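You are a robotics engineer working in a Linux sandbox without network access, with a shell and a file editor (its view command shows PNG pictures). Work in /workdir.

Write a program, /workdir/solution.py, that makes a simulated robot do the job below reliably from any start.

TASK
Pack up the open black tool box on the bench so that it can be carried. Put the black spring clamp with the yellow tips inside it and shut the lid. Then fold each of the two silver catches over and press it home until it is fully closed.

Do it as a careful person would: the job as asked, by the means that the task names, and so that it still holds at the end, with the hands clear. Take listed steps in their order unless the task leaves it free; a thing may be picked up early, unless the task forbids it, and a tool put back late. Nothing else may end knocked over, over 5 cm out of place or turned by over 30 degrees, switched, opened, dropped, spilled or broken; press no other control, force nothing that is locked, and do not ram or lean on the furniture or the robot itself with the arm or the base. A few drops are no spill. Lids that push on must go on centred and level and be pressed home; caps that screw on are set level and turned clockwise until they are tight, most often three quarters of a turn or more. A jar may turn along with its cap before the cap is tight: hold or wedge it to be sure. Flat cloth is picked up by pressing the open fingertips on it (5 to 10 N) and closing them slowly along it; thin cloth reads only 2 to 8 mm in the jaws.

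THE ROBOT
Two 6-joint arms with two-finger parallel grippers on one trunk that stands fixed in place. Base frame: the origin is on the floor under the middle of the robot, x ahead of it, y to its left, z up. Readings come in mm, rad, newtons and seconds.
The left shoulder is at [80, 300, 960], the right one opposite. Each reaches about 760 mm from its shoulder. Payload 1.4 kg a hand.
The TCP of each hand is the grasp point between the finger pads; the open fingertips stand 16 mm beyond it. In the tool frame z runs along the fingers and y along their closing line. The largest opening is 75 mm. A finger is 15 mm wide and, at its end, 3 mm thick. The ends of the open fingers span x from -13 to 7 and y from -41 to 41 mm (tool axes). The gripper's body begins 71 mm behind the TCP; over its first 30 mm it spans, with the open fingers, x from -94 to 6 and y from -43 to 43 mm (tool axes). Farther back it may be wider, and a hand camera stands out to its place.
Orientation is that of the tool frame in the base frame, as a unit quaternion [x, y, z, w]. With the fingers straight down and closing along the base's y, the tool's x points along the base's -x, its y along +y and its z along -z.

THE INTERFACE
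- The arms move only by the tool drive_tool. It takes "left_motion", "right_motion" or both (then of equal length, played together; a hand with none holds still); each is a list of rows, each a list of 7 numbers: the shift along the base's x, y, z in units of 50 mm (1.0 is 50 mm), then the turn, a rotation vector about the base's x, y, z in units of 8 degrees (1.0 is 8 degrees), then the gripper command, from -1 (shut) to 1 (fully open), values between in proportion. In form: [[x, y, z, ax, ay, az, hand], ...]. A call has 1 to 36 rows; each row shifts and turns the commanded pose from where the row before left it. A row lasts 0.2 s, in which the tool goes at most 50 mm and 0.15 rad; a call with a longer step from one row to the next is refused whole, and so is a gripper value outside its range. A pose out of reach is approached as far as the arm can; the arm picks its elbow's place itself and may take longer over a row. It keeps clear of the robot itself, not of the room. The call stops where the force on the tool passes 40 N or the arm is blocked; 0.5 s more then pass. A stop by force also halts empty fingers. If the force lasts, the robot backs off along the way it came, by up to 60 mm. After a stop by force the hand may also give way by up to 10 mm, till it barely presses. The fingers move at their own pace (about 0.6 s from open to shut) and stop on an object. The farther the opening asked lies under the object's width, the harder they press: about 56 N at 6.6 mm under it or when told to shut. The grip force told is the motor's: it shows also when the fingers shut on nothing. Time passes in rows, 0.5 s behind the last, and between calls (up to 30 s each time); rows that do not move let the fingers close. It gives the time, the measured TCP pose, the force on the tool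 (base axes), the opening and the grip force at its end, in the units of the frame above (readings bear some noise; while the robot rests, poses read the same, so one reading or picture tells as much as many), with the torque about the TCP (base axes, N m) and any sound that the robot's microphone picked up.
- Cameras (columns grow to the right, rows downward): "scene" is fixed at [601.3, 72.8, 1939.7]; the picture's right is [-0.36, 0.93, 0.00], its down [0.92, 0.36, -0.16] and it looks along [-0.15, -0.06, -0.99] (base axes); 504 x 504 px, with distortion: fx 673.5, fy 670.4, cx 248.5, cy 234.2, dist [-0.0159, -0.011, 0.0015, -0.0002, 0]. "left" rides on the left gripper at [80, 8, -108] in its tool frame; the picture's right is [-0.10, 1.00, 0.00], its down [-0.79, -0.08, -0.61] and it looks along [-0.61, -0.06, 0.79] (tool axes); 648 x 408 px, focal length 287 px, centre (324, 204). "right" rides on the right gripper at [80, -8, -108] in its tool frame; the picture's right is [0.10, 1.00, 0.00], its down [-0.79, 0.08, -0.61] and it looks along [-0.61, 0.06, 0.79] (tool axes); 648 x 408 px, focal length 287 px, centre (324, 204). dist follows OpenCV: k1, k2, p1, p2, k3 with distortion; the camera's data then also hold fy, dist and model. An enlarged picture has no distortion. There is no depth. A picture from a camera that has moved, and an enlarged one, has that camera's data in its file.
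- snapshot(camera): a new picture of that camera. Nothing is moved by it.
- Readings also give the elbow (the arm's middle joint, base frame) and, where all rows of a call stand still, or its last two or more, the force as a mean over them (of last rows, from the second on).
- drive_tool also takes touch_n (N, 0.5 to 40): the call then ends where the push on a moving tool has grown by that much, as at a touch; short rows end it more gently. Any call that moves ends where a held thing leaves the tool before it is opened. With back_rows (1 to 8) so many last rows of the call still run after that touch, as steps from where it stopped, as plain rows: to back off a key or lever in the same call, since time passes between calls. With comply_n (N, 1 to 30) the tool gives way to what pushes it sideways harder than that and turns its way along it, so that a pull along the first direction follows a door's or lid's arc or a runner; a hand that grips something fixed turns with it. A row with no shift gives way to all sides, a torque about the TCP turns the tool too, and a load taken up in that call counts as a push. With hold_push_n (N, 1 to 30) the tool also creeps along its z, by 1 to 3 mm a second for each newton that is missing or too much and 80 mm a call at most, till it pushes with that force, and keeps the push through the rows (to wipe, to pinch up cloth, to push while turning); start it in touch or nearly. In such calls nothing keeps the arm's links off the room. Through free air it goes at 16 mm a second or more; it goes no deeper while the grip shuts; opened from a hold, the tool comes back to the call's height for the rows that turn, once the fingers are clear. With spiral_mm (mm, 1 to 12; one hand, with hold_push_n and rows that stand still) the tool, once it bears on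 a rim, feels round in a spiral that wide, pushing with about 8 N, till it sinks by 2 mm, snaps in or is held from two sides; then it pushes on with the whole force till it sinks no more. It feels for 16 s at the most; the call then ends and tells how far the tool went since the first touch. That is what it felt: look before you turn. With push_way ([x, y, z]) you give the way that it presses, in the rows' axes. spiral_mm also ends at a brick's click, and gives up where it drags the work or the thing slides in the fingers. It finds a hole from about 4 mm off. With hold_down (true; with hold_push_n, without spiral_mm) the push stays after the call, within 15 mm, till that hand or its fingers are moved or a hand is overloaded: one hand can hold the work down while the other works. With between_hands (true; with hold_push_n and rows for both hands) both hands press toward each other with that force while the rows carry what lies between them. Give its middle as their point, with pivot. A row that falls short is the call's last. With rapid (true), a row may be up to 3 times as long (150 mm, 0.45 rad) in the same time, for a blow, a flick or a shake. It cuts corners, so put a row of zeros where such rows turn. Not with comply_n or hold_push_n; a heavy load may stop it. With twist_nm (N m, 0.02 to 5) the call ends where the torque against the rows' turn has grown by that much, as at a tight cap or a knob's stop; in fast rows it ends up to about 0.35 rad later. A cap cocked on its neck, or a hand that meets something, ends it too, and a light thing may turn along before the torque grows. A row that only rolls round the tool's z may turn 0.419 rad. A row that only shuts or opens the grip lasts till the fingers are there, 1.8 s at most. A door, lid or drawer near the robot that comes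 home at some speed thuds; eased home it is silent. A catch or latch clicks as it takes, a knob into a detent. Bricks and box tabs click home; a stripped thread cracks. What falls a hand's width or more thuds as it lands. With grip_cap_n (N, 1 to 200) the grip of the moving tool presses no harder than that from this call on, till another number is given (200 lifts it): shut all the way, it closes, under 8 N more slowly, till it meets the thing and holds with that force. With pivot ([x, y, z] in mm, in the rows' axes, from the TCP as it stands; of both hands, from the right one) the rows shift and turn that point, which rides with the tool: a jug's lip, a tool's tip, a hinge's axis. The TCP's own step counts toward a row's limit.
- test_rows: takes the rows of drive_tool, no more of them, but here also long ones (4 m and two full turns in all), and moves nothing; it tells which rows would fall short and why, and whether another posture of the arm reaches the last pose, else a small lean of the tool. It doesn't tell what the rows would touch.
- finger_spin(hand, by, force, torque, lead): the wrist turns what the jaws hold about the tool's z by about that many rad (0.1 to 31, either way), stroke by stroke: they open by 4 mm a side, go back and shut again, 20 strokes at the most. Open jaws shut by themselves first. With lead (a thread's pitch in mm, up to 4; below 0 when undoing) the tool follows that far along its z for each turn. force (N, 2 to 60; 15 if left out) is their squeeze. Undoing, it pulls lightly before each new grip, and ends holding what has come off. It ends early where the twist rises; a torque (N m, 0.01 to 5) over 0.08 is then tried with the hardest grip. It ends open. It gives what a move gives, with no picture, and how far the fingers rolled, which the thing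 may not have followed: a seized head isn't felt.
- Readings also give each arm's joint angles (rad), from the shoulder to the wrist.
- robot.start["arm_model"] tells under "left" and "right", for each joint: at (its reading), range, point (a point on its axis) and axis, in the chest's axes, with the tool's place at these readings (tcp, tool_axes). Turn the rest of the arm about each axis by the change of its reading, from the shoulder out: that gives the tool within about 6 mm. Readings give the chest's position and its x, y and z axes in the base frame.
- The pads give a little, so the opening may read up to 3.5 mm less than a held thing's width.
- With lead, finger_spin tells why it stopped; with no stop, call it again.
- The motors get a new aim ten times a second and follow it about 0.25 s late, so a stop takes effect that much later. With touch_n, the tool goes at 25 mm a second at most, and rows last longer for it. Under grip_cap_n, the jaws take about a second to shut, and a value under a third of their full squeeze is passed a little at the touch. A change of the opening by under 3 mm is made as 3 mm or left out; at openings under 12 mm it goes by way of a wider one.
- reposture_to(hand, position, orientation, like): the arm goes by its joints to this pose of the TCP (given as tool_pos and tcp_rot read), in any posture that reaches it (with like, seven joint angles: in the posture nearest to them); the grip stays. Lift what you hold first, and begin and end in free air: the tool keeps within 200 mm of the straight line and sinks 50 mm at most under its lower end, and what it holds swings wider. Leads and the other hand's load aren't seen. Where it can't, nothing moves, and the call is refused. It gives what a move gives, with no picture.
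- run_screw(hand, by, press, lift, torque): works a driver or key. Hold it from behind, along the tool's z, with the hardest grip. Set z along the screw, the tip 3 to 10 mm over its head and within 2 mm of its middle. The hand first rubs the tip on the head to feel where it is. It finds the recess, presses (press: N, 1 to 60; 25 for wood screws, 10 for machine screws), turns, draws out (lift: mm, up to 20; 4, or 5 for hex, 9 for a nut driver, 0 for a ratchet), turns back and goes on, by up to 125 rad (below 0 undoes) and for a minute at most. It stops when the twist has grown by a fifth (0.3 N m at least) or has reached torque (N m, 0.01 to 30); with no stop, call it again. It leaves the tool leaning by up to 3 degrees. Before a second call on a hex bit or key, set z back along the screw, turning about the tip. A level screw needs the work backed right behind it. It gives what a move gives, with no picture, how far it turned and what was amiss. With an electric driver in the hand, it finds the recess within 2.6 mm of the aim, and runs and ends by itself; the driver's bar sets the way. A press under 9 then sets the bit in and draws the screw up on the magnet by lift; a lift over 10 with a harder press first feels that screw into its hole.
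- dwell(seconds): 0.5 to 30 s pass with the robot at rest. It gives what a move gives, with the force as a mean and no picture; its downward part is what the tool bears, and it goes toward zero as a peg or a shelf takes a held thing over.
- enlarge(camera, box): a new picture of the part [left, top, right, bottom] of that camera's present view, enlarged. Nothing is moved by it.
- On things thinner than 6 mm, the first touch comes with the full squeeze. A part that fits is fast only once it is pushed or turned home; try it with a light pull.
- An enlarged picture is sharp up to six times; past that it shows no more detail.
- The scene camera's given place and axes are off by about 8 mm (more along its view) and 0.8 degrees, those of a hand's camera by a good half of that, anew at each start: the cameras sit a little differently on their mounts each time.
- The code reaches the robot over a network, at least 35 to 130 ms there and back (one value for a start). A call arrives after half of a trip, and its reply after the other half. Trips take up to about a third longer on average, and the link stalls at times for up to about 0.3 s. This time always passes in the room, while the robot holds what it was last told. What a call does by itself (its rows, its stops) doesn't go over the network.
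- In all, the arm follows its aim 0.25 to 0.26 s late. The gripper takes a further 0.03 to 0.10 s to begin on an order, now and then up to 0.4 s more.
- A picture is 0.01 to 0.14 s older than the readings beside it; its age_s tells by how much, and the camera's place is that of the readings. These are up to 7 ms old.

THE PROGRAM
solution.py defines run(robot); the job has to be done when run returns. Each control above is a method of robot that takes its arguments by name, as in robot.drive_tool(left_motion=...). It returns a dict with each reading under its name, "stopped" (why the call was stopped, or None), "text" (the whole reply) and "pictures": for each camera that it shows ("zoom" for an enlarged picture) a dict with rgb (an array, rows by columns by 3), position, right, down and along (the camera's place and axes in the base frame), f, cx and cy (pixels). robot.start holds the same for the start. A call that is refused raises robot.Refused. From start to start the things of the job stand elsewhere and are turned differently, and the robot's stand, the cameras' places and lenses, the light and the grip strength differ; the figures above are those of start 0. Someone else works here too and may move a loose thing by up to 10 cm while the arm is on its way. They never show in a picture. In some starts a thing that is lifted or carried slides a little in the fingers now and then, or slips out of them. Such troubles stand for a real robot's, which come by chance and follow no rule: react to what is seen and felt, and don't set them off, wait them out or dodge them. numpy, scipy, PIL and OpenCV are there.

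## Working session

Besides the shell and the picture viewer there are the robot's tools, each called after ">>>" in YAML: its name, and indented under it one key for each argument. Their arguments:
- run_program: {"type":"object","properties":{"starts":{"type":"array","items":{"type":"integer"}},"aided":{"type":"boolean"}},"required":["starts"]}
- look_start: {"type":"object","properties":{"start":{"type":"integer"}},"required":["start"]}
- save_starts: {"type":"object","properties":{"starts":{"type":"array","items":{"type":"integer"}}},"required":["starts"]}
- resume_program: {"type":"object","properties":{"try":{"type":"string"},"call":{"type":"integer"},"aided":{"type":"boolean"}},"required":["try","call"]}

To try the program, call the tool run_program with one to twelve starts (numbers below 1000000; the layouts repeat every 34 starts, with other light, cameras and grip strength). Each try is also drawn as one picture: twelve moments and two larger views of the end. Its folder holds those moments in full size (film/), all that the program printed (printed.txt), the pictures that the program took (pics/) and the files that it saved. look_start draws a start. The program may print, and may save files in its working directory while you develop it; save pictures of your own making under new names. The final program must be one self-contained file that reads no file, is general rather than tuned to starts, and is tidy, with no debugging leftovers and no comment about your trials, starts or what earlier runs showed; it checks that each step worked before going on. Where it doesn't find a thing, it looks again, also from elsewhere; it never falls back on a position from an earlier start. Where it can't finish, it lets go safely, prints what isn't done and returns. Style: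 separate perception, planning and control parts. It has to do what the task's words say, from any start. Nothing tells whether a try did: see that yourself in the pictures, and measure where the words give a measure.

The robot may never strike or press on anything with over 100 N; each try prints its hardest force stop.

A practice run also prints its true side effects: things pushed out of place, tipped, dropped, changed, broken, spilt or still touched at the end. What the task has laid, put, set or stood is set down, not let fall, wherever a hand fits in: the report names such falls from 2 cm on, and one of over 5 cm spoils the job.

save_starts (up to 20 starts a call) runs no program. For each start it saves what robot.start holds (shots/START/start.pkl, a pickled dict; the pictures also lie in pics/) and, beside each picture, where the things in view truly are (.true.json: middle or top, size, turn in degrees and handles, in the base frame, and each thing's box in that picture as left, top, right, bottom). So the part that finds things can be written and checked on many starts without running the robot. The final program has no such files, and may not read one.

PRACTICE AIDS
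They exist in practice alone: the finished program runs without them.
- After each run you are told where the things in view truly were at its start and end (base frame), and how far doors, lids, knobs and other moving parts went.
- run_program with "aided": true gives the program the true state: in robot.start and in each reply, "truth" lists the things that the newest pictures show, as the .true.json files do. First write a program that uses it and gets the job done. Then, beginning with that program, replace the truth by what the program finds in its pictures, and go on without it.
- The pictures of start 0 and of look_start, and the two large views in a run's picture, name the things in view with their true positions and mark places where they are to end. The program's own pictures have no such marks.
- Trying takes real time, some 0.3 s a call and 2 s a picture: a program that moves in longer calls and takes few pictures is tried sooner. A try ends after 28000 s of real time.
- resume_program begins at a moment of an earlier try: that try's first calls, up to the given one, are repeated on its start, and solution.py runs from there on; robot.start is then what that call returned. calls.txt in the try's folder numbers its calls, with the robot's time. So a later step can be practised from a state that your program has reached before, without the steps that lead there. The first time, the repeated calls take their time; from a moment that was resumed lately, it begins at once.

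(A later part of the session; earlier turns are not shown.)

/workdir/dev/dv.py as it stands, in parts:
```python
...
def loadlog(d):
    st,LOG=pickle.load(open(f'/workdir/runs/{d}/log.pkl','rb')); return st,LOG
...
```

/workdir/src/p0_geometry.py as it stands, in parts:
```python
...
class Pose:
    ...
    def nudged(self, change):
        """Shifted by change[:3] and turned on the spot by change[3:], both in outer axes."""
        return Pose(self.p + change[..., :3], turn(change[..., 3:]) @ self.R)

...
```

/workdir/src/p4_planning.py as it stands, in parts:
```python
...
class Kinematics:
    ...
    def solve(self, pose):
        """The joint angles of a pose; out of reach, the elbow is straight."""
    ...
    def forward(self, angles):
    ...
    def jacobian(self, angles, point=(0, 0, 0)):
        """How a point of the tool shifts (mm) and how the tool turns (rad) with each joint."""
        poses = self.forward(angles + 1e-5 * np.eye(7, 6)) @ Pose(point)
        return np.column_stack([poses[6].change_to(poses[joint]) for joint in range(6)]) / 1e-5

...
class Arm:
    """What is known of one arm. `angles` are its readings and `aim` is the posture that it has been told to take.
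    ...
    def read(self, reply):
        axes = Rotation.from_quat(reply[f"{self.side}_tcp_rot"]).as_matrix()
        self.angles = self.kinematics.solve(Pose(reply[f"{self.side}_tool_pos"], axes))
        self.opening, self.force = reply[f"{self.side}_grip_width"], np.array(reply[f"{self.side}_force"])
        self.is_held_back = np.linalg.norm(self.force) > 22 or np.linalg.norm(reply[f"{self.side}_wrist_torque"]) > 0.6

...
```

View /workdir/start0/pics/000_scene.png

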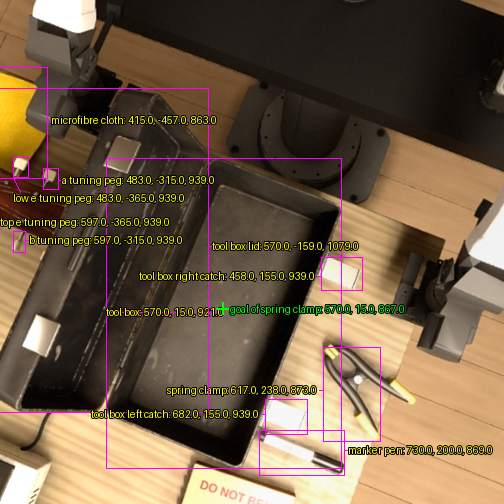

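```bash
cd /workdir && ls runs/016_start31 runs/016_start31/film && cut -c1-170 runs/016_start31/dbg.txt | sed 's/TRUE box.*100.0\]//' | head -170
```

```text
runs/016_start31:
calls.pkl
calls.txt
dbg.txt
film
film.png
log.pkl
pics
printed.txt
solution.py

runs/016_start31/film:
00_0s.png
01_11s.png
02_30s.png
03_49s.png
04_67s.png
05_76s.png
06_100s.png
07_110s.png
08_135s.png
09_159s.png
10_194s.png
11_225s.png
[0] survey
  [1/p1] find_box  -> True [(0.74, 422), (0.73, 422)]   0.9s
    [2] follow l at [-244.  338.  153.] err [-0.2 -0.7 -1.6] 0.6d F [-2. -1. -2.] w 75 
    [3] follow r at [-239. -358.  154.] err [-0.4  0.1 -1.4] 0.6d F [-1.  0. -3.] w 75 
[3] stow_clamp
[3] find_clamp
[3] take_bearings left
    [4] follow l at [-120.  364.  218.] err [0.5 0.5 1.2] 0.4d F [-2. -2. -2.] w 75 
  [5/p2] watch_box  -> 0.0 [(0.74, 457), (0.74, 457)]   0.3s
  [6/p3] sight_box left -> True lid 105.0 [(0.87, 206)] hand+=[ -2.   -7.5 -11.3   1.2   1.9  -0. ]  0.1s
  [7/p4] find_clamp  -> True [(0.89, 113), (0.89, 113), (0.88, 113)]   clamp err [0.2 0.8 0.2] 2.0s
[7] take_clamp
[7] reach_for_clamp
    grasp site [-53.  33.] lean 12 tilt 18 clamp [-37.4 189.7   0. ] -69 litter 0
    [8] grip l 46 -> 45.9
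    [9] follow l at [-38. 261. 104.] err [0.5 0.6 2.9] 0.9d F [-6.  0. -2.] w 46 
  [10/p5] sight_box left -> False lid 105.0 [(0.79, 68)] hand+=[0. 0. 0. 0. 0. 0.]  clamp err [0.2 0.8 0.2] 0.1s
  [10/p5] sight_clamp left -> True [(0.7, 95), (0.7, 95), (0.69, 95)] hand+=[0.  0.  9.  0.  0.1 0. ]  clamp err [ 0.4 -3.
    [11] follow l at [-35. 252.  48.] err [-0.8 -0.1 -1.9] 0.9d F [2. 0. 1.] w 46 
  [12/p6] sight_box left -> False lid 105.0 [(0.73, 40)] hand+=[0. 0. 0. 0. 0. 0.]  clamp err [ 48.4 -10.  -23.4] 0.1s
  [12/p6] sight_clamp left -> True [(0.51, 89), (0.43, 79), (0.4, 79)] hand+=[ 0.   0.  -2.6  0.2 -0.3 -0. ]  clamp err [2
    [13] follow l at [-39. 256.  96.] err [ 0.  -0.6  1.5] 0.1d F [-5.  0. -2.] w 46 
    grasp site [-32.  26.] lean 0 tilt 35 clamp [-82.8 195.9   0. ] -45 litter 0
    [14] grip l 40 -> 40.0
    [15] follow l at [-102.  260.   83.] err [-0.2 -1.5 -6.1] 0.7d F [8. 1. 2.] w 40 
  [16/p7] sight_box left -> False lid 105.0 [(0.81, 95)] hand+=[0. 0. 0. 0. 0. 0.]  clamp err [2.8 0.3 0.5] 0.1s
  [16/p7] sight_clamp left -> True [(0.81, 95), (0.54, 107), (0.54, 106)] hand+=[ 0.   0.  -2.3 -0.1  0.1  0. ]  clamp err
    [17] follow l at [-98. 254.  46.] err [0.2 3.2 5.3] 0.9d F [2. 1. 2.] w 40 
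  [18/p8] sight_box left -> False lid 105.0 [(0.76, 46)] hand+=[0. 0. 0. 0. 0. 0.]  clamp err [1.4 0.7 2.4] 0.1s
  [18/p8] sight_clamp left -> True [(0.56, 99), (0.55, 100), (0.57, 96)] hand+=[ 0.   0.   0.5 -0.2  0.2  0. ]  clamp err 
    [19] follow l at [-100.  248.   41.] err [-0.8 -1.8 -0.4] 0.1d F [-8.  0. -1.] w 40 
    [20] follow l at [-92. 237.  18.] err [-0.7  0.6 -0.6] 0.5d F [-4.  2.  1.] w 40 touch
  [21/p9] sight_box left -> False lid 105.0 [(0.77, 44)] hand+=[0. 0. 0. 0. 0. 0.]  clamp err [-1.4 -0.3  1. ] 0.1s
  [21/p9] sight_clamp left -> True [(0.51, 96), (0.77, 44), (0.27, 90)] hand+=[ 0.   0.   0.3 -0.2  0.2  0. ]  clamp err [
    [22] follow l at [-91. 239.  16.] err [0.7 0.7 1.8] 0.5d F [-0.  0.  3.] w 40 touch
    [23] grip l 22 -> 22.1
    [24] grip l 0 -> 15.4
    [25] follow l at [-107.  259.   52.] err [ -3.2   1.1 -10.6] 2.0d F [ 2. -2. -2.] w 15 
[25] lay_clamp
  [26/p10] held_pose left -> [-4.1  0.4 -2.1  0.4 -2.1  1.1] [(0.62, 83)] hand+=[0. 0. 0. 0. 0. 0.]  0.1s
    [27] follow l at [-58. 264. 100.] err [-1.3 -0.   2.1] 0.4d F [-6. -1. -3.] w 15 
    [28] follow l at [-28. 147. 190.] err [1.1 1.1 0.3] 0.8d F [-7.  3. -6.] w 15 
    [29] follow l at [ -5.  21. 189.] err [ 1.2 -1.2  2. ] 0.8d F [-7.  4. -3.] w 15 
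  [30/p11] held_pose left -> [ 0.2  1.5 -2.1 -0.6 -0.7 -0.6] [(0.59, 86)] hand+=[0. 0. 0. 0. 0. 0.]  0.1s
  [31/p12] watch_box  -> 0.0 [(0.73, 405), (0.72, 405)]   0.4s
[31] set_clamp_down
    [32] follow l at [-9. 21. 39.] err [-2.3 -0.8  1.9] 0.3d F [ 1. -1.  1.] w 15 
    [33] follow l at [-7. 21. 22.] err [-0.7 -1.   3.6] 0.1d F [ 8. -4.  4.] w 15 touch
    [34] grip l 37 -> 37.2
    [35] follow l at [ -4.  21. 192.] err [ 1.9 -1.3  5.1] 1.4d F [-5.  3. -3.] w 37 
[35] stow_clamp
[35] find_clamp
[35] take_bearings left
    [36] follow l at [-120.  362.  211.] err [ 0.2 -1.  -6.4] 0.8d F [8. 5. 4.] w 37 
  [37/p13] watch_box  -> 0.0 [(0.74, 457), (0.74, 457)]   0.4s
  [38/p14] sight_box left -> True lid 105.0 [(0.91, 200)] hand+=[-2.1 -4.3 -9.6  0.3 -0.5  0.3]  0.2s
  [39/p15] find_clamp  -> True [(0.84, 122), (0.44, 119), (0.41, 120)]   clamp err [-0.1  1.6  0.3] 2.1s
[39] shut_lid
[39] take_bearings left
    [40] follow l at [-147.  336.  241.] err [1.1 1.  1.4] 0.2d F [-1.  0. -1.] w 37 
  [41/p16] watch_box  -> 0.0 [(0.74, 457), (0.74, 457)]   0.5s
  [42/p17] sight_box left -> True lid 105.0 [(0.89, 207), (0.89, 207), (0.62, 297)] hand+=[ 1.5  6.8  0.8 -0.4 -0.1  0.3] TRUE box [620.  15.] -180.0 [105.0, 100.0, 100.0
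[42] lower_lid
    [43] grip r 75 -> 75.0
[43] take_bearings right
    [44] follow r at [-234. -299.  255.] err [ 1.3 -0.6  0.3] 0.7d F [-2.  0. -5.] w 75 
    [45] follow r at [-254. -262.  260.] err [-1.   1.4  0.7] 0.2d F [ 3. -1.  2.] w 75 
    [46] follow r at [-287. -165.  300.] err [-0.5 -0.5  1.7] 0.4d F [-1. -1. -5.] w 75 
  [47/p18] watch_box  -> 0.0 [(0.74, 457), (0.74, 457)]   0.4s
  [48/p19] sight_box right -> True lid 105.0 [(0.78, 211)] hand+=[-5.6 -2.2  0.1  0.6 -3.6  1.4]  0.2s
    [49] follow r at [-265. -162.  288.] err [ 0.3 -1.4 -0.7] 0.4d F [0. 0. 2.] w 75 
    [50] follow r at [-246. -179.  286.] err [-0.6 -0.9  0.5] 0.2d F [3. 0. 4.] w 75 
    [51] follow r at [-185. -176.  282.] err [ 0.3  2.1 -4.2] 0.9d F [-2. -1. -1.] w 75 
    [53] follow r at [-161.   51.  203.] err [ 6.5 -8.8 21.5] 6.7d F [-1.  6.  2.] w 75 touch
    [54] follow r at [-206.   46.  197.] err [ 21.4 -13.7  15.7] 6.7d F [6. 3. 1.] w 75 touch
  [55/p20] watch_box  -> 34.448088573606896 [(0.61, 284), (0.45, 299)]   0.3s
[55] draw_back
   !! call 56 ['heard: click']
    [56] follow r at [-221.   50.  225.] err [ 0.6  0.2 -0.5] 0.3d F [ 1.  1. -1.] w 75 touch
[56] shut_lid
[56] take_bearings left
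    [57] follow l at [-134.  343.  241.] err [ 0.1 -0.3  1.8] 0.5d F [4. 1. 3.] w 37 
  [58/p21] watch_box  -> 6.153770401574494 [(0.79, 316), (0.79, 316)]   0.3s
  [59/p22] sight_box left -> True lid 0.0 [(0.67, 285), (0.85, 224), (0.85, 224)] hand+=[-0.3 -1.3  5.8  1.   0.1 -0.4]  1
[59] close_catch 0
[59] take_bearings left
    [60] follow l at [-131.  345.  239.] err [-0.3  0.3 -1. ] 0.5d F [3. 2. 4.] w 37 
  [61/p23] watch_box  -> 0.0 [(0.79, 316), (0.79, 316)]   0.4s
  [62/p24] sight_box left -> True lid 0.0 [(0.88, 227)] hand+=[ 0.3 -0.   0.7  0.2  0.1 -0. ]  0.2s
    [63] grip l 0 -> 0.0
    [64] follow l at [-120.  218.   50.] err [-0.7  1.6  0.8] 0.5d F [ 4.  1. -1.] w 0 
  [65/p25] sight_box left -> True lid 0.0 [(0.7, 113)] hand+=[ 8.8  1.5  2.  -0.3  0.7  0.1]  0.1s
    [66] follow l at [-118.  155.   51.] err [ 0.8 -2.2 -1.9] 0.3d F [-2.  1. -2.] w 0 
    [67] follow l at [-118.  137.  142.] err [1.  0.7 0.9] 0.6d F [-0.  0. -3.] w 0 touch
    [68] follow l at [-119.  148.  144.] err [ 0.5 -0.3 -0. ] 0.4d F [ 1. -3. -4.] w 0 
[68] come_up_to right
    [69] grip r 0 -> 0.0
    [70] follow r at [-179.   14.  250.] err [-1.5 -0.5  0.5] 0.5d F [-2. -4. -6.] w 0 
    [71] follow r at [-150. -155.  244.] err [ 1.   0.8 -0.2] 0.8d F [-1.  1. -2.] w 0 
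    [72] follow r at [-114. -164.  160.] err [ 0.2 -1.   6. ] 0.9d F [-2.  1.  1.] w 0 
    [73] follow r at [-112. -134.  147.] err [ 1.6 -1.  -6.7] 0.3d F [ 3. -2. -1.] w 0 
    [74] follow r at [-115. -132.  159.] err [-1.1  0.7  4.3] 0.3d F [-1. -0. -3.] w 0 
    [75] follow r at [-114. -132.  155.] err [ 1. -0. -0.] 0.3d F [ 2. -0.  2.] w 0 
    press axes [ 50. -86. -13.] [  6.  97. -25.]
     [76] press l [-117.6  128.3  143.7] F [ 1.  1. -3.] off 3 r [-115.4 -112.3  145.8] F [-3.  1. -1.] off 6
     [77] press l [-117.7  127.   143.3] F [-3.  4.  1.] off 10 r [-116.4 -105.6  150.4] F [-2.  0. -1.] off 6
     [78] press l [-118.9  122.4  142.2] F [-4.  2. -0.] off 5 r [-115.8  -99.8  153. ] F [-0. -0. -2.] off 6
     [79] press l [-119.   119.4  141.9] F [-5.  3.  0.] off 8 r [-115.1  -96.7  153.9] F [-2. -1. -1.] off 8
     [80] press l [-116.7  119.4  142.1] F [-7.  6.  0.] off 10 r [-113.9  -96.1  154. ] F [-3. -3. -2.] off 13
     [81] press l [-113.   120.2  141.5] F [-7.  6.  0.] off 12 r [-112.9  -94.9  154.1] F [ 2. -7. -1.] off 19
     [82] press l [-112.1  119.5  141.7] F [-6.  9. -1.] off 19 r [-112.7  -93.9  153.9] F [ 3. -8. -0.] off 24
     [83] press l [-111.3  119.2  141.8] F [-4. 11. -2.] off 26 r [-112.4  -93.   154. ] F [-3. -8. -2.] off 30
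     [84] press l [-109.7  120.4  142. ] F [-1. 10. -1.] off 30 r [-112.1  -91.2  154.1] F [  5. -12.   0.] off 36
     [85] press l [-109.9  119.6  142.1] F [-2. 12. -0.] off 40 r [-112.1  -90.9  154.1] F [  2. -13.  -1.] off 37
   !! call 86 ['heard: click']
     [86] press l [-110.5  117.5  142.9] F [ 0. 12. -3.] off 48 r [-112.6  -90.6  154.2] F [ -0. -12.  -0.] off 44
     [87] press l [-111.3  133.1  145.8] F [ 2. -0.  0.] off 3 r [-114.7 -116.2  151.3] F [-6.  2. -1.] off 4
    [88] follow l at [-117.  178.  148.] err [ 1.3 -0.   2.8] 0.6d F [ 1. -2. -3.] w 0 
    [89] follow r at [-115. -163.  157.] err [-1.6 -0.2  1.5] 0.3d F [-7.  5. -1.] w 0 
[89] close_catch 1
[89] take_bearings left
    [90] follow l at [-131.  344.  240.] err [-0.1 -0.7  0.5] 0.2d F [ 1. -2. -2.] w 0 
  [91/p26] watch_box  -> 8.994416813902843 [(0.76, 304), (0.76, 304)]   0.3s
  [92/p27] sight_box left -> True lid 0.0 [(0.82, 208)] hand+=[-10.8  -7.3  -4.1   0.8  -1.    0.1]  0.2s
    [93] grip l 0 -> 0.0
    [94] follow l at [103. 218.  54.] err [-1.3  1.5  5.3] 0.4d F [-6.  0.  3.] w 0 
  [95/p28] sight_box left -> True lid 0.0 [(0.61, 107)] hand+=[11.4  1.6  2.6 -0.3  0.4  0.1]  0.1s
    [96] follow l at [104. 158.  41.] err [ -0.3   0.6 -12. ] 0.7d F [ 6. -0. -2.] w 0 
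    [97] follow l at [107. 137. 137.] err [ 2.   0.5 -3.2] 0.6d F [ 0.  0. -2.] w 0 touch
    [98] follow l at [106. 148. 146.] err [ 1.5 -0.2  1.7] 0.3d F [ 6.  0. -1.] w 0 
[98] come_up_to right
    [99] grip r 0 -> 0.0
    [100] follow r at [-101. -143.  243.] err [ 1.7 -0.5  1.4] 0.6d F [-3.  2. -2.] w 0 
    [101] follow r at [  24. -115.  245.] err [-1.2  0.4 -4.2] 0.9d F [-6. -1. -3.] w 0 
    [102] follow r at [ 106. -162.  162.] err [ 1.1  0.9 10. ] 0.9d F [ 0. -1.  1.] w 0 
    [103] follow r at [ 106. -134.  153.] err [ 1.  -2.   0.9] 0.6d F [-0. -0.  2.] w 0 
    press axes [ 50. -86. -13.] [ 38.  91. -13.]
     [104] press l [109.2 127.  143.7] F [ 4.  1. -1.] off 9 r [ 106.6 -103.3  149.8] F [-3. -0. -1.] off 5
     [105] press l [105.3 118.6 142.2] F [-4.  1. -3.] off 16 r [104.  -95.7 147.9] F [-6. -3.  0.] off 11
     [106] press l [105.5 117.6 142.4] F [-8.  5. -3.] off 30 r [105.5 -94.2 148.2] F [-10.  -6.   0.] off 24
     [107] press l [107.2 115.8 142.1] F [-10.   7.  -0.] off 44 r [106.9 -92.9 148.5] F [-7. -8.  1.] off 40
     [108] press l [109.7 114.8 142.5] F [-7. 10. -1.] off 60 r [110.3 -91.6 149.2] F [ -8. -11.  -0.] off 57
     [109] press l [111.  113.1 142.9] F [-7. 13. -1.] off 74 r [110.9 -90.4 149.3] F [ -1. -13.   1.] off 74
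     [110] press l [113.  111.8 143.3] F [-1. 15. -1.] off 90 r [113.2 -89.4 149.7] F [  2. -15.   1.] off 92
     [111] press l [112.7 110.6 143.5] F [-4. 18. -1.] off 105 r [113.  -87.9 150.3] F [  5. -17.   1.] off 109
   !! call 112 ['heard: click']
     [112] press l [112.9 107.5 144.2] F [-0. 19. -0.] off 119 r [113.1 -86.6 150.3] F [  5. -18.   0.] off 126
     [113] press l [113.2 131.5 143. ] F [ 5.  0. -1.] off 4 r [ 114.3 -114.3  136.3] F [ 4.  1. -1.] off 9
    [114] follow l at [106. 176. 145.] err [ 0.4 -2.1 -1.4] 0.5d F [ 5. -0. -2.] w 0 
    [115] follow r at [ 106. -162.  143.] err [ -0.2   2.8 -10.1] 1.0d F [ 2.  1. -2.] w 0 
[115] stand_clear
    [116] follow l at [-148.  343.  236.] err [0.6 0.9 8.5] 1.3d F [1. 0. 0.] w 0 
    [117] follow r at [-204. -187.  295.] err [-0.8 -1.3  3.6] 0.7d F [ 3. -1.  2.] w 0 
    [118] follow r at [-271. -190.  304.] err [ 1.1 -0.1  0.9] 0.4d F [2. 0. 3.] w 0 
```

```bash
cd /workdir/dev && cat fr.py && python3 fr.py 016_start31 016_start14 016_start7 2>&1 | tail -40
```

```text
from dv import *
import sys
for run in sys.argv[1:]:
    st,LOG=loadlog(run); C=pickle.load(open(f'/workdir/runs/{run}/calls.pkl','rb'))
    for side in ('left','right'):
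        a=Arm(st,side); k=a.kinematics; cmd=k.forward(a.angles); rows=[]
        for c in C:
            q0=a.angles.copy(); a.read(c['rep'])
            if c['rep']['stopped']: break
            R=c['rows'].get(side+'_motion')
            if not R: continue
            qs=[k.solve(cmd)]
            for r in np.array(R): cmd=cmd.nudged(np.r_[r[:3]*50,np.radians(r[3:6]*8)]); qs.append(k.solve(cmd))
            qs=np.array(qs)
            if c.get('press') or np.abs(qs[-1]-qs[0]).max()<1e-4: continue
            d=qs[-1]-qs[max(0,len(qs)-4)]; J=k.jacobian(a.angles)
            rows.append((qs[-1]-a.angles,d,a.angles-q0,J[2],qs[-1]-qs[0]))
        E,D,M,Jz,T=map(np.array,zip(*rows)); out=f'{run} {side[0]} n{len(E)}'
        for j in range(6):
            ok=(np.abs(M[:,j])>.003)&(np.abs(D[:,j])>.002)&(np.sign(D[:,j])==np.sign(T[:,j]))
            A=np.c_[np.sign(D[ok,j]),np.ones(ok.sum()),Jz[ok,j]/500]; y=E[ok,j]; w=np.ones(len(y))
            for _ in range(8):
                x=np.linalg.solve((A*w[:,None]).T@A+np.diag([1e-6,1e-3,.3]),(A*w[:,None]).T@y); w=1/(1+((y-A@x)/.002)**2)
            out+=f' | {x[0]*1e3:.1f} {x[1]*1e3:.0f} {x[2]*1e3:.0f} s{np.median(np.abs(y-A@x))*1e3:.1f}'
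        print(out)
016_start31 l n33 | 3.6 -1 0 s1.3 | 11.6 3 4 s2.4 | 9.3 -3 1 s4.8 | 6.2 -5 0 s4.3 | 6.5 -1 1 s2.2 | 6.4 5 -1 s2.1
016_start31 r n25 | 3.7 -0 0 s1.2 | 11.2 2 0 s2.8 | 2.6 -1 -0 s5.4 | 7.3 -0 -1 s7.1 | 6.6 -1 2 s2.4 | 7.1 1 1 s2.6
016_start14 l n30 | 3.0 -0 -0 s1.0 | 14.9 -1 3 s2.4 | 6.2 0 2 s4.2 | 4.7 -2 -1 s6.1 | 6.5 3 0 s5.3 | 7.2 -1 0 s4.0
016_start14 r n21 | 4.5 -1 -0 s0.9 | 9.1 -0 1 s4.5 | 5.1 -0 -1 s3.8 | 5.0 -3 2 s2.8 | 6.7 -1 2 s3.2 | 7.2 -0 -1 s2.0
016_start7 l n43 | 3.9 -0 -0 s1.4 | 11.5 1 1 s5.1 | 6.3 -0 -1 s6.6 | 4.6 -3 0 s9.1 | 8.5 0 2 s1.2 | 3.1 -0 -2 s3.9
016_start7 r n27 | 3.1 1 0 s1.3 | 10.2 1 2 s5.7 | 3.7 3 1 s6.0 | 10.2 -2 -1 s9.2 | 7.4 2 4 s1.5 | 6.7 -1 0 s2.4
```

```bash
cd /workdir/dev && cat > fr2.py <<'EOF'
from dv import *
import sys
from scipy.optimize import least_squares
def load(run,side):
    st,LOG=loadlog(run); C=pickle.load(open(f'/workdir/runs/{run}/calls.pkl','rb'))
    a=Arm(st,side); k=a.kinematics; cmd=k.forward(a.angles); out=[]
    for c in C:
        q0=a.angles.copy(); a.read(c['rep'])
        if c['rep']['stopped']: break
        R=c['rows'].get(side+'_motion')
        if not R: continue
        qs=[k.solve(cmd)]
        for r in np.array(R): cmd=cmd.nudged(np.r_[r[:3]*50,np.radians(r[3:6]*8)]); qs.append(k.solve(cmd))
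        out.append(dict(n=c['n'],qs=np.array(qs),q0=q0,q=a.angles.copy(),J=k.jacobian(a.angles),press=c.get('press'),F=a.force,w=a.opening))
    return out
def pred(o,lag):
    q=o['q0'].copy()
    for c in o['qs']: q=np.clip(q,c-lag,c+lag)
    return q
for run in sys.argv[1:]:
  for side in ('left','right'):
    O=[o for o in load(run,side) if not o['press'] and np.abs(o['qs'][-1]-o['qs'][0]).max()>1e-4]
    lag=np.array([3.7,11.5,6,6,7,6.5])*1e-3
    E=np.array([o['J'][:3]@(o['q']-pred(o,lag)) for o in O])
    print(run,side,'median',np.median(E,0),'mad',np.median(np.abs(E-np.median(E,0)),0))
    if len(sys.argv)==2:
      for o,e in zip(O,E): print(o['n'],e,((o['q']-pred(o,lag))*1e3).round(),((o['q']-o['qs'][-1])*1e3).round(),np.sign(o['qs'][-1]-o['qs'][max(0,len(o['qs'])-3)]).astype(int),round(o['w']))
EOF
python3 fr2.py 016_start31
```

```text
016_start31 left median [-0.8  0.7 -1.1] mad [0.9 0.5 1.5]
2 [-0.6 -0.6 -0.5] [-1.  4. -3.  6.  0.  1.] [-5. 16.  3.  0. -1.  8.] [ 1 -1 -1  1  1 -1] 75
4 [ 0.7  0.2 -2.6] [ -2.  -0.  10. -11.  -5.   7.] [ -6. -12.  16.  -5. -12.  13.] [ 1  1 -1 -1  1 -1] 75
9 [ 0.6 -0.  -0.1] [ -1. -16.  31. -26.  -4.  -3.] [  2. -27.  37. -20.   3.  -9.] [-1  1 -1 -1 -1  1] 46
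11 [ 0.   0.2 -1.3] [ 1. -0.  5. -5.  0.  1.] [  4. -12.  -1.   1.   6.  -6.] [-1  1  1 -1 -1  1] 46
13 [-0.1  0.1 -0.4] [ 1.  3. -5.  4.  3. -1.] [-3. -8.  1. -2. -4.  6.] [ 1  1 -1  1  1 -1] 46
15 [ 0.2 -0.8 -1.6] [-2.  2.  2. -5. -1.  7.] [-6. 14. -4.  1. -8.  1.] [ 1 -1  1 -1  1  1] 40
17 [ 0.2  1.8 -0.3] [ 4.  1.  1. -0.  2. -7.] [  8. -11.  -5.   6.   9. -14.] [-1  1  1 -1 -1  1] 40
19 [-0.5  0.  -0.5] [ 0. -2.  5. -3.  2. -3.] [  4. -13.   6.  -3.   2.  -4.] [-1  1 -1  1  1 -1] 40
20 [-0.6  0.6  0. ] [ 1.  2. -4.  9.  0. -5.] [  5. -10. -10.  15.   7. -12.] [-1  1  1 -1 -1  1] 40
22 [0.9 1.4 2.2] [ 5. -1. -5.  4.  7. -4.] [  1.   1. -11.  10.   0.   3.] [ 1 -1  1 -1  1 -1] 40
25 [-3.1  1.8 -6.6] [  1.  12.   2.  10. -10.  -4.] [ -3.  23.   8.   4. -17.   2.] [ 1 -1 -1  1  1 -1] 15
27 [-4.4  1.  -8.7] [ -1.   5.  16.   5. -11.  -0.] [ 3. -7. 22. 11. -4. -7.] [-1  1 -1 -1 -1  1] 15
28 [-2.8  2.1 -8.7] [ 2.  9.  5. 18.  1. -5.] [  6.  -3.  11.  12.   8. -11.] [-1  1 -1  1 -1  1] 15
29 [-1.8  0.8 -7. ] [ 1.  2. 11.  7.  4. -5.] [  4.  -9.  17.  13.  11. -11.] [-1  1 -1 -1 -1  1] 15
32 [-4.4  1.1 -5. ] [-0.  8. -8. 25.  5. -0.] [-1. -3. -2. 19.  4. -1.] [ 1  1 -1  1  1 -1] 15
33 [-3.4  1.7  4.7] [  0.  -5. -16.  34.   1.  -3.] [ -4.  -2. -22.  40.   8.   1.] [ 1  1  1 -1 -1 -1] 15
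35 [-2.   1.2  5.4] [  1. -15.   8.   1.   0.   4.] [ 0. -3. 14. -5.  1. -2.] [-1 -1 -1  1 -1  1] 37
36 [-1.8  0.3 -1.1] [ 2. -0.  2.  8. -1. -5.] [-2. 11. -4.  2. -8.  2.] [ 1 -1  1  1  1 -1] 37
40 [-0.8  0.7  0.2] [ 3.  2. -5.  8.  1. -1.] [  6.  13. -11.  14.   8.  -8.] [-1 -1  1 -1 -1  1] 37
57 [-0.7  1.   1.9] [ 4. -2. -4.  5.  2. -5.] [  0.  10. -10.  -1.  -5.   2.] [ 1 -1  1  1  1 -1] 37
60 [-1.   1.2  0.9] [  5.   4. -11.  16.   1.  -7.] [  1.  16. -17.  22.  -6. -13.] [ 1 -1  1 -1  1  1] 37
64 [-1.   2.5 -1.7] [ 9. -2.  0. 19.  7. -6.] [ 12. -14.  -6.  25.   0. -13.] [-1  1  1 -1  1  1] 0
66 [-0.3  0.2 -2.9] [ 1.  3. -1. 10.  1. -4.] [  4.   8.   5.  16.   8. -10.] [-1 -1 -1 -1 -1  1] 0
67 [-1.1  1.  -1.2] [ 4. -2.  4.  6.  4. -9.] [  7.   9.  10.  -0.  11. -15.] [-1 -1 -1  1 -1  1] 0
68 [-1.1  0.5 -1.5] [ 3. -0.  4.  3.  5. -8.] [-1. 11.  4. -3. -2. -1.] [ 1 -1 -1  1  1 -1] 0
88 [-0.3  0.5  0.4] [ 2.  0.  1. -3.  4. -6.] [-1. 12.  1. -9. -3.  0.] [ 1 -1 -1  1  1 -1] 0
90 [-1.6 -0.6 -0.8] [-0. -5.  6.  3. -2. -3.] [-4.  6. 12. -3.  5.  4.] [ 1 -1 -1  1 -1 -1] 0
94 [-2.6  0.4  0.2] [  1. -13.  17.   5.  -2.  -2.] [  5. -24.  23.  11.  -9.  -9.] [-1  1 -1 -1  1  1] 0
96 [-2.1  1.1 -5.6] [ 2.  3. 11. -1.  1. -5.] [  6.  14.   5.   5.   8. -12.] [-1 -1  1 -1 -1  1] 0
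97 [-1.   1.6 -9.5] [ 2.  5. 13.  8. -5. -6.] [  5.  16.  19.   2.   2. -13.] [-1 -1 -1  1 -1  1] 0
98 [-0.8  1.7 -3.6] [  3.   1.  12. -11.   1.  -0.] [ -1.  12.   7. -17.  -6.   6.] [ 1 -1  1  1  1 -1] 0
114 [ 0.1 -0.3 -3.1] [  0.   6.  -4.  10.   3. -12.] [-4. 18. -1.  4. -4. -5.] [ 1 -1 -1  1  1 -1] 0
116 [-0.8  0.1  0.5] [  1.  -6.   6.  -2.  -1. -11.] [-3.  5. -0. -8.  6. -4.] [ 1 -1  1  1 -1 -1] 0
016_start31 right median [-0.5 -0.5 -0. ] mad [0.7 0.4 2.1]
3 [-0.8 -0.1 -0.3] [ 1.  4. -3.  7.  2. -0.] [ 4. 15.  3.  1.  2. -7.] [-1 -1 -1  1  1  1] 75
44 [ 0.2  0.1 -0. ] [ 1. -3.  5. -5.  0.  0.] [-3.  8. 11.  1. -7.  7.] [ 1 -1 -1 -1  1 -1] 75
45 [-0.6  1.5  1.3] [ 7. -1. -4.  3.  4. -4.] [  3.  10. -10.   9.  11.   3.] [ 1 -1  1 -1 -1 -1] 75
46 [-1.5  0.7  2.3] [ 3. -5. -3.  1. -1. -1.] [-1.  7.  3.  7.  6.  5.] [ 1 -1 -1 -1 -1 -1] 75
49 [-1.1 -0.9  2.5] [ 2. -6. -3.  3.  4. -1.] [-2.  6. -9.  9. -3. -8.] [ 1 -1  1 -1  1  1] 75
50 [-1.6 -1.8  3. ] [  2. -10.  -1.   1.   7.   3.] [-2.  2. -7.  7. -0. -4.] [ 1 -1  1 -1  1  1] 75
51 [ 0.2  0.8 -5.1] [ 1.  6.  3.  7. -0. -3.] [ 5. -6.  9. 13.  7.  4.] [-1  1 -1 -1 -1 -1] 75
52 [ 2.9 -9.9  9.7] [  8.   2.  -1.  -6. 107.  -4.] [ 12.  -9.   5. -12. 114. -10.] [-1  1 -1  1 -1  1] 75
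53 [ 5.2 -8.5 16.3] [  9.  -2.  -5. -25. 120.   0.] [ 13. -13.   1. -31. 127.  -6.] [-1  1 -1  1 -1  1] 75
54 [ 19.  -13.9  15.6] [-22.   6.  -9. -39. 105.  53.] [-25.  18. -15. -45. 112.  59.] [ 1 -1  1  1 -1 -1] 75
56 [-0.5  0.3 -1.9] [ 1.  8. -7. 10.  1. -6.] [-3. 19. -1.  4. -6.  0.] [ 1 -1 -1  1  1 -1] 75
70 [-2.3 -0.8 -0.9] [ 3. -4.  6.  6.  0.  1.] [ 6.  7. 12. -0.  7. -6.] [-1 -1 -1  1 -1  1] 0
71 [-1.7  0.5 -1.2] [ 2. -4.  9. -1.  2. -5.] [ 6.  7.  4. -7.  9.  1.] [-1 -1  1  1 -1 -1] 0
72 [-0.7 -0.5 -0.1] [-0. -1. -1.  8.  7.  1.] [  3. -13.   2.   5.  14.   7.] [-1  1  1 -1 -1 -1] 0
73 [ 0.3 -0.9 -2. ] [-2.  1.  4. -3.  2.  6.] [-5. 13. -2.  3. -5. 12.] [ 1 -1  1 -1  1 -1] 0
74 [-1.2 -0.2  2.1] [-0. -0. -9. 21.  0.  8.] [-4. 11. -3. 15.  2.  9.] [ 1 -1 -1  1 -1  1] 0
75 [-0.  -0.1  2.6] [-0. -0. -9. 11. -1. -0.] [ -1.   4. -15.  17.   1.   4.] [-1  1  1 -1  1  1] 0
89 [-1.1 -0.9 -0.7] [-2. -1.  2.  9.  5.  9.] [  2. -13.   8.   3.  12.   2.] [-1  1 -1  1 -1  1] 0
100 [-0.4 -0.8  4.5] [ -2.   3. -26.  28.  -2.  23.] [ -5.  15. -20.  34.   5.  17.] [ 1 -1 -1 -1 -1  1] 0
101 [-0.3 -0.2 -3.6] [  0.  -3.  17. -11.   2.  -2.] [ -4. -15.  11.  -5.  -5.  -8.] [ 1  1  1 -1  1  1] 0
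102 [ 0.6 -0.2  5.7] [-0. -4. -4. -8. -0. -7.] [  3. -16.   2.  -2.  -7. -13.] [-1  1 -1 -1  1  1] 0
103 [ 0.2 -1.3  1.4] [-2. -3.  4. -6. -0.  1.] [ -6. -15.  -2.  -0.  -7.   8.] [ 1  1  1 -1  1 -1] 0
115 [-0.3  0.5 -3.6] [  1.   2.  10. -12.   0.  -4.] [  4.  13.  16. -18.   7. -11.] [-1 -1 -1  1 -1  1] 0
117 [-1.6 -0.6 -0.8] [ 0. -8.  9. -1.  6.  2.] [ 4.  3.  3. -7. -1.  8.] [-1 -1  1  1  1 -1] 0
118 [-0.5 -0.7 -0.2] [ 0. -7.  6. -5.  7. -3.] [  4.   4.  -0. -11.   0.   4.] [-1 -1  1  1  1 -1] 0
```

```bash
cd /workdir/runs && for r in 017 018 019 020 021 022 023; do echo "== $r"; cat ${r}_start14/printed.txt | cut -c1-200 | head -12; done; grep -l "factor\|1\.6" */solution.py | head; tail -22 021_start14/solution.py | cut -c1-220
```

```text
== 017
start l [ 732.4   71.8 1026.2] F [-9. 13.  1.] off 78 dq [-5.7  4. ] r [ 739.1 -129.1 1009.7] F [ -6. -12.   0.] off 83 dq [ 6. -5.]
1.2 l [ 733.9   70.4 1027. ] F [ 6. 14.  2.] off 93 dq [-6.6  5.5] r [ 740.6 -127.7 1009.6] F [-13. -14.  -1.] off 99 dq [ 7.  -6.2]
1.4 l [ 734.2   69.2 1026.9] F [-10.  17.   0.] off 108 dq [-7.6  6.6] r [ 740.6 -126.1 1010.7] F [  8. -19.   1.] off 113 dq [ 8.1 -7.4]
a move was cut short (stopped in row 3 (left hand): the arm was blocked (hand on something outside); the commanded pose is now the measured one)
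== 018
start l [ 732.4   71.8 1026.2] F [-9. 13.  1.] q [-7.5 61.2] r [ 739.1 -129.1 1009.7] F [ -6. -12.   0.] q [  1.7 -66.7]
15 l [ 737.7   71.3 1026.7] F [-10.  14.   0.] q [-7.7 60. ] r [ 742.9 -128.1 1009.8] F [ -6. -14.   1.] q [  2.1 -65. ]
['clock: 242.2', 'left_mean force: [-11.29, 14.54, -0.32]', 'right_mean force: [-5.22, -14.57, 0.52]', 'stops so far: 1']
20 l [ 749.5   69.9 1027.9] F [-13.  17.  -1.] q [-8.2 57. ] r [ 750.1 -126.5 1010.1] F [ -1. -17.   0.] q [  2.8 -61.7]
['clock: 243.9', 'left_mean force: [-16.9, 16.99, -0.08]', 'right_mean force: [-6.94, -16.09, -0.28]', 'stops so far: 1']
25 l [ 761.5   69.6 1029.2] F [-11.  18.   0.] q [-8.7 53.9] r [ 756.8 -123.8 1009.4] F [ -9. -18.  -1.] q [  3.5 -58.7]
['clock: 245.7', 'left_mean force: [-13.29, 18.06, 0.38]', 'right_mean force: [-13.77, -18.52, -1.01]', 'stops so far: 1']
30 l [ 786.8   73.2 1065.9] F [-16.   7.  -1.] q [-9.7 45.9] r [ 761.6 -138.9 1007.3] F [ 3. -1.  0.] q [  2.5 -57.6]
['clock: 247.8', 'left_mean force: [-16.27, 20.77, 1.73]', 'right_mean force: [-1.34, -13.63, 0.15]', 'stops so far: 2, the hardest at 40 N', 'stopped in row 6 (left hand): the force on the tool passe
== 019
start l [ 732.4   71.8 1026.2] F [-9. 13.  1.] off 78 dq [-5.7  4. ] r [ 739.1 -129.1 1009.7] F [ -6. -12.   0.] off 83 dq [ 6. -5.]
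1.6 l [ 735.    72.  1026.4] F [-8. 13.  0.] off 80 dq [-5.6  4.8] r [ 741.2 -128.9 1009.7] F [  3. -12.   1.] off 83 dq [ 5.9 -5.5]
a move was cut short (stopped in row 9 (right hand): the arm was blocked (hand on something outside); the commanded pose is now the measured one)
== 020
start l [ 732.4   71.8 1026.2] F [-9. 13.  1.] off 78 dq [-5.7  4. ] r [ 739.1 -129.1 1009.7] F [ -6. -12.   0.] off 83 dq [ 6. -5.]
    242.0 [-1.87, 15.55, 0.97] [-3.61, -16.86, 0.4]
15.0 l [ 735.3   69.5 1026.5] F [-5. 16.  1.] off 96 dq [-6.6  6.3] r [ 740.6 -127.3 1010. ] F [ -4. -16.   1.] off 99 dq [ 6.9 -7.2]
    244.0 [1.35, 17.55, 0.62] [14.17, -19.0, -0.46]
a move was cut short (stopped in row 5 (left hand): the arm was blocked (hand on something outside); the commanded pose is now the measured one)
== 021
start l [ 732.4   71.8 1026.2] F [-9. 13.  1.] off 78 dq [-5.7  4. ] r [ 739.1 -129.1 1009.7] F [ -6. -12.   0.] off 83 dq [ 6. -5.]
    242.8 [-14.14, 16.16, -0.04] [0.08, -15.65, 0.31]
17.0 l [ 735.1   69.4 1026.4] F [-11.  16.   0.] off 96 dq [-6.7  5.8] r [ 740.  -127.9 1010.3] F [  2. -15.   1.] off 100 dq [ 7.  -7.2]
    245.1 [-12.3, 18.8, 0.16] [3.64, -18.34, -0.38]
19.5 l [ 737.    66.6 1026.7] F [-9. 19.  1.] off 113 dq [-7.7  7.3] r [ 740.3 -126.8 1010.8] F [ 10. -19.   0.] off 117 dq [ 8.  -9.6]
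    248.0 [17.21, 15.9, -0.33] [13.79, -19.12, -0.97]
a move was cut short (stopped in row 9 (left hand): the arm was blocked (hand on something outside); the commanded pose is now the measured one)
== 022
start l [ 732.4   71.8 1026.2] F [-9. 13.  1.] off 78 dq [-5.7  4. ] r [ 739.1 -129.1 1009.7] F [ -6. -12.   0.] off 83 dq [ 6. -5.]
2.0 l [ 741.3   78.7 1023.6] F [-9.  5.  0.] off 88 dq [-5.9  6.5] r [ 745.7 -133.6 1005.5] F [-6. -2. -1.] off 90 dq [ 6.  -7.3]
241.7 stopped in row 4 (right hand): the arm was blocked (hand on something outside); the commanded pose is now the measured one None None
[[641.0, -30.0, 921.0]]
== 023
start l [ 732.4   71.8 1026.2] F [-9. 13.  1.] off 78 dq [-5.7  4. ] r [ 739.1 -129.1 1009.7] F [ -6. -12.   0.] off 83 dq [ 6. -5.]
16.5 l [ 733.    69.  1026.8] F [-10.  16.  -0.] off 94 dq [-6.6  6.1] r [ 739.8 -129.6 1009.8] F [ -4. -13.   1.] off 83 dq [ 6.  -5.2]
16.5 l [ 733.1   69.1 1026.8] F [-10.  17.  -0.] off 94 dq [-6.6  6.1] r [ 739.5 -128.3 1009.6] F [-14. -18.   0.] off 100 dq [ 7.1 -6.8]
19.0 l [ 734.3   66.4 1027.1] F [-10.  19.  -1.] off 111 dq [-7.6  7.8] r [ 740.1 -128.8 1010.1] F [ -5. -15.   0.] off 101 dq [ 7.1 -7. ]
19.0 l [ 734.5   66.4 1027.1] F [-9. 18. -1.] off 111 dq [-7.6  7.8] r [ 739.6 -127.8 1010.5] F [ -7. -18.  -1.] off 117 dq [ 8.2 -8.7]
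a move was cut short (stopped in row 9 (left hand): the arm was blocked (hand on something outside); the commanded pose is now the measured one)
010_start0/solution.py
010_start1/solution.py
010_start5/solution.py
010_start9/solution.py
011_start0/solution.py
012_start0/solution.py
013_start1/solution.py
013_start14/solution.py
013_start21/solution.py
013_start7/solution.py
    arms = [Arm(st, s) for s in ('left', 'right')]; room = Room(arms); rig = Rig(robot, room)
    for a in arms: a.read(robot.start); a.aim = C[131]['aims'][a.side]; a.grip = 0
    def show(t):
        print(t, *[f"{a.side[0]} {a.pose.at(FINGERTIP)} F {a.force.round()} off {np.linalg.norm(a.kinematics.forward(a.aim).p - a.kinematics.forward(a.angles).p):.0f} dq {np.degrees(a.aim-a.angles)[[0,4]]}" for a in arms
    show('start'); ways = {arms[0]: -Y, arms[1]: Y}
    def tip(arm): return arm.kinematics.forward(arm.angles) @ Pose(FINGERTIP)
    tips = {a: tip(a) for a in arms}; opts = {}
    class R:
        Refused = robot.Refused
        def drive_tool(s, **k):
            k = {a: [[r[0], 0, *r[2:]] for r in rows] + [[0, 0, 0, 0, 0, 0, -1]] * 4 for a, rows in k.items()}
            r = robot.drive_tool(**k, **opts); print('   ', r['clock'], r.get('left_mean force'), r.get('right_mean force')); return r
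    rig.robot = R()
    try:
        for n in range(7):
            steps = {}
            for arm, way in ways.items():
                e = tip(arm).change_to(tips[arm]); slide = np.r_[0.6 * (e[:3] - way * dot(e[:3], way)), 0.3 * e[3:]]
                steps[arm] = [arm.aim + give(arm, arm.angles, 2.5 * way) + np.linalg.solve(arm.kinematics.jacobian(arm.angles, FINGERTIP), slide)]
            opts.update(hold_push_n=min(17 + 2.5 * n, 30), between_hands=True)
            rig.drive(steps, 10, rest=2); show(opts['hold_push_n'])
    except Mishap as e: print(e)
```

```bash
cd /workdir/runs && tail -24 019_start14/solution.py | cut -c1-240; echo; tail -14 022_start14/solution.py | cut -c1-240
```

```text
             ("closing the far catch", partial(packer.close_catch, 1), TRIES)]
    for number, (_, step, rounds) in enumerate(steps):
        trouble = packer.persist(step, rounds)
        if trouble:
            print(f"Not done: {', '.join(name for name, _, _ in steps[number:])} ({trouble}).")
            break
    trouble = packer.persist(packer.stand_clear, TRIES)
    if trouble:
        print(f"Not done: taking the hands away ({trouble}).")


import pickle
def run(robot):
    np.set_printoptions(precision=1, suppress=True, linewidth=200)
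    st, _ = pickle.load(open('/workdir/runs/016_start14/log.pkl', 'rb')); C = {c['n']: c for c in pickle.load(open('/workdir/runs/016_start14/calls.pkl', 'rb'))}
    arms = [Arm(st, s) for s in ('left', 'right')]; room = Room(arms); rig = Rig(robot, room)
    for a in arms: a.read(robot.start); a.aim = C[131]['aims'][a.side]; a.grip = 0
    def show(t):
        print(t, *[f"{a.side[0]} {a.pose.at(FINGERTIP)} F {a.force.round()} off {np.linalg.norm(a.kinematics.forward(a.aim).p - a.kinematics.forward(a.angles).p):.0f} dq {np.degrees(a.aim-a.angles)[[0,4]]}" for a in arms])
    show('start'); base = {a: (a.angles.copy(), a.aim.copy()) for a in arms}
    try:
        for k in (1.6, 2.0, 2.4):
            rig.drive({a: [q + k * (aim - q), aim] for a, (q, aim) in base.items()}, 16); show(k)
    except Mishap as e: print(e)

def run(robot):
    np.set_printoptions(precision=1, suppress=True, linewidth=200)
    st, _ = pickle.load(open('/workdir/runs/016_start14/log.pkl', 'rb')); C = {c['n']: c for c in pickle.load(open('/workdir/runs/016_start14/calls.pkl', 'rb'))}
    arms = [Arm(st, s) for s in ('left', 'right')]; room = Room(arms); rig = Rig(robot, room)
    for a in arms: a.read(robot.start); a.aim = C[131]['aims'][a.side]; a.grip = 0
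    def show(t):
        print(t, *[f"{a.side[0]} {a.pose.at(FINGERTIP)} F {a.force.round()} off {np.linalg.norm(a.kinematics.forward(a.aim).p - a.kinematics.forward(a.angles).p):.0f} dq {np.degrees(a.aim-a.angles)[[0,4]]}" for a in arms])
    show('start'); base = {a: (a.angles.copy(), a.aim.copy()) for a in arms}
    for k, shape in ((2.0, (0, .5, 1, 1, .5, 0)), (2.5, (0, .5, 1, 1, .5, 0)), (2.5, (0, .5, 1, 1, 1, 1, 1, 1))):
        r = robot.drive_tool(rapid=True, **{a.side + '_motion': rows_for(a, np.array([aim + s * (k - 1) * (aim - q) for s in shape])) for a, (q, aim) in base.items()})
        for a in arms: a.read(r)
        show(k); print(r['clock'], r['stopped'], r.get('left_mean force'), r.get('right_mean force'))
        print([t['centre'] for t in robot.snapshot(camera='scene')['truth'] if t['name'] == 'tool box'])
        if r['stopped']: break
```

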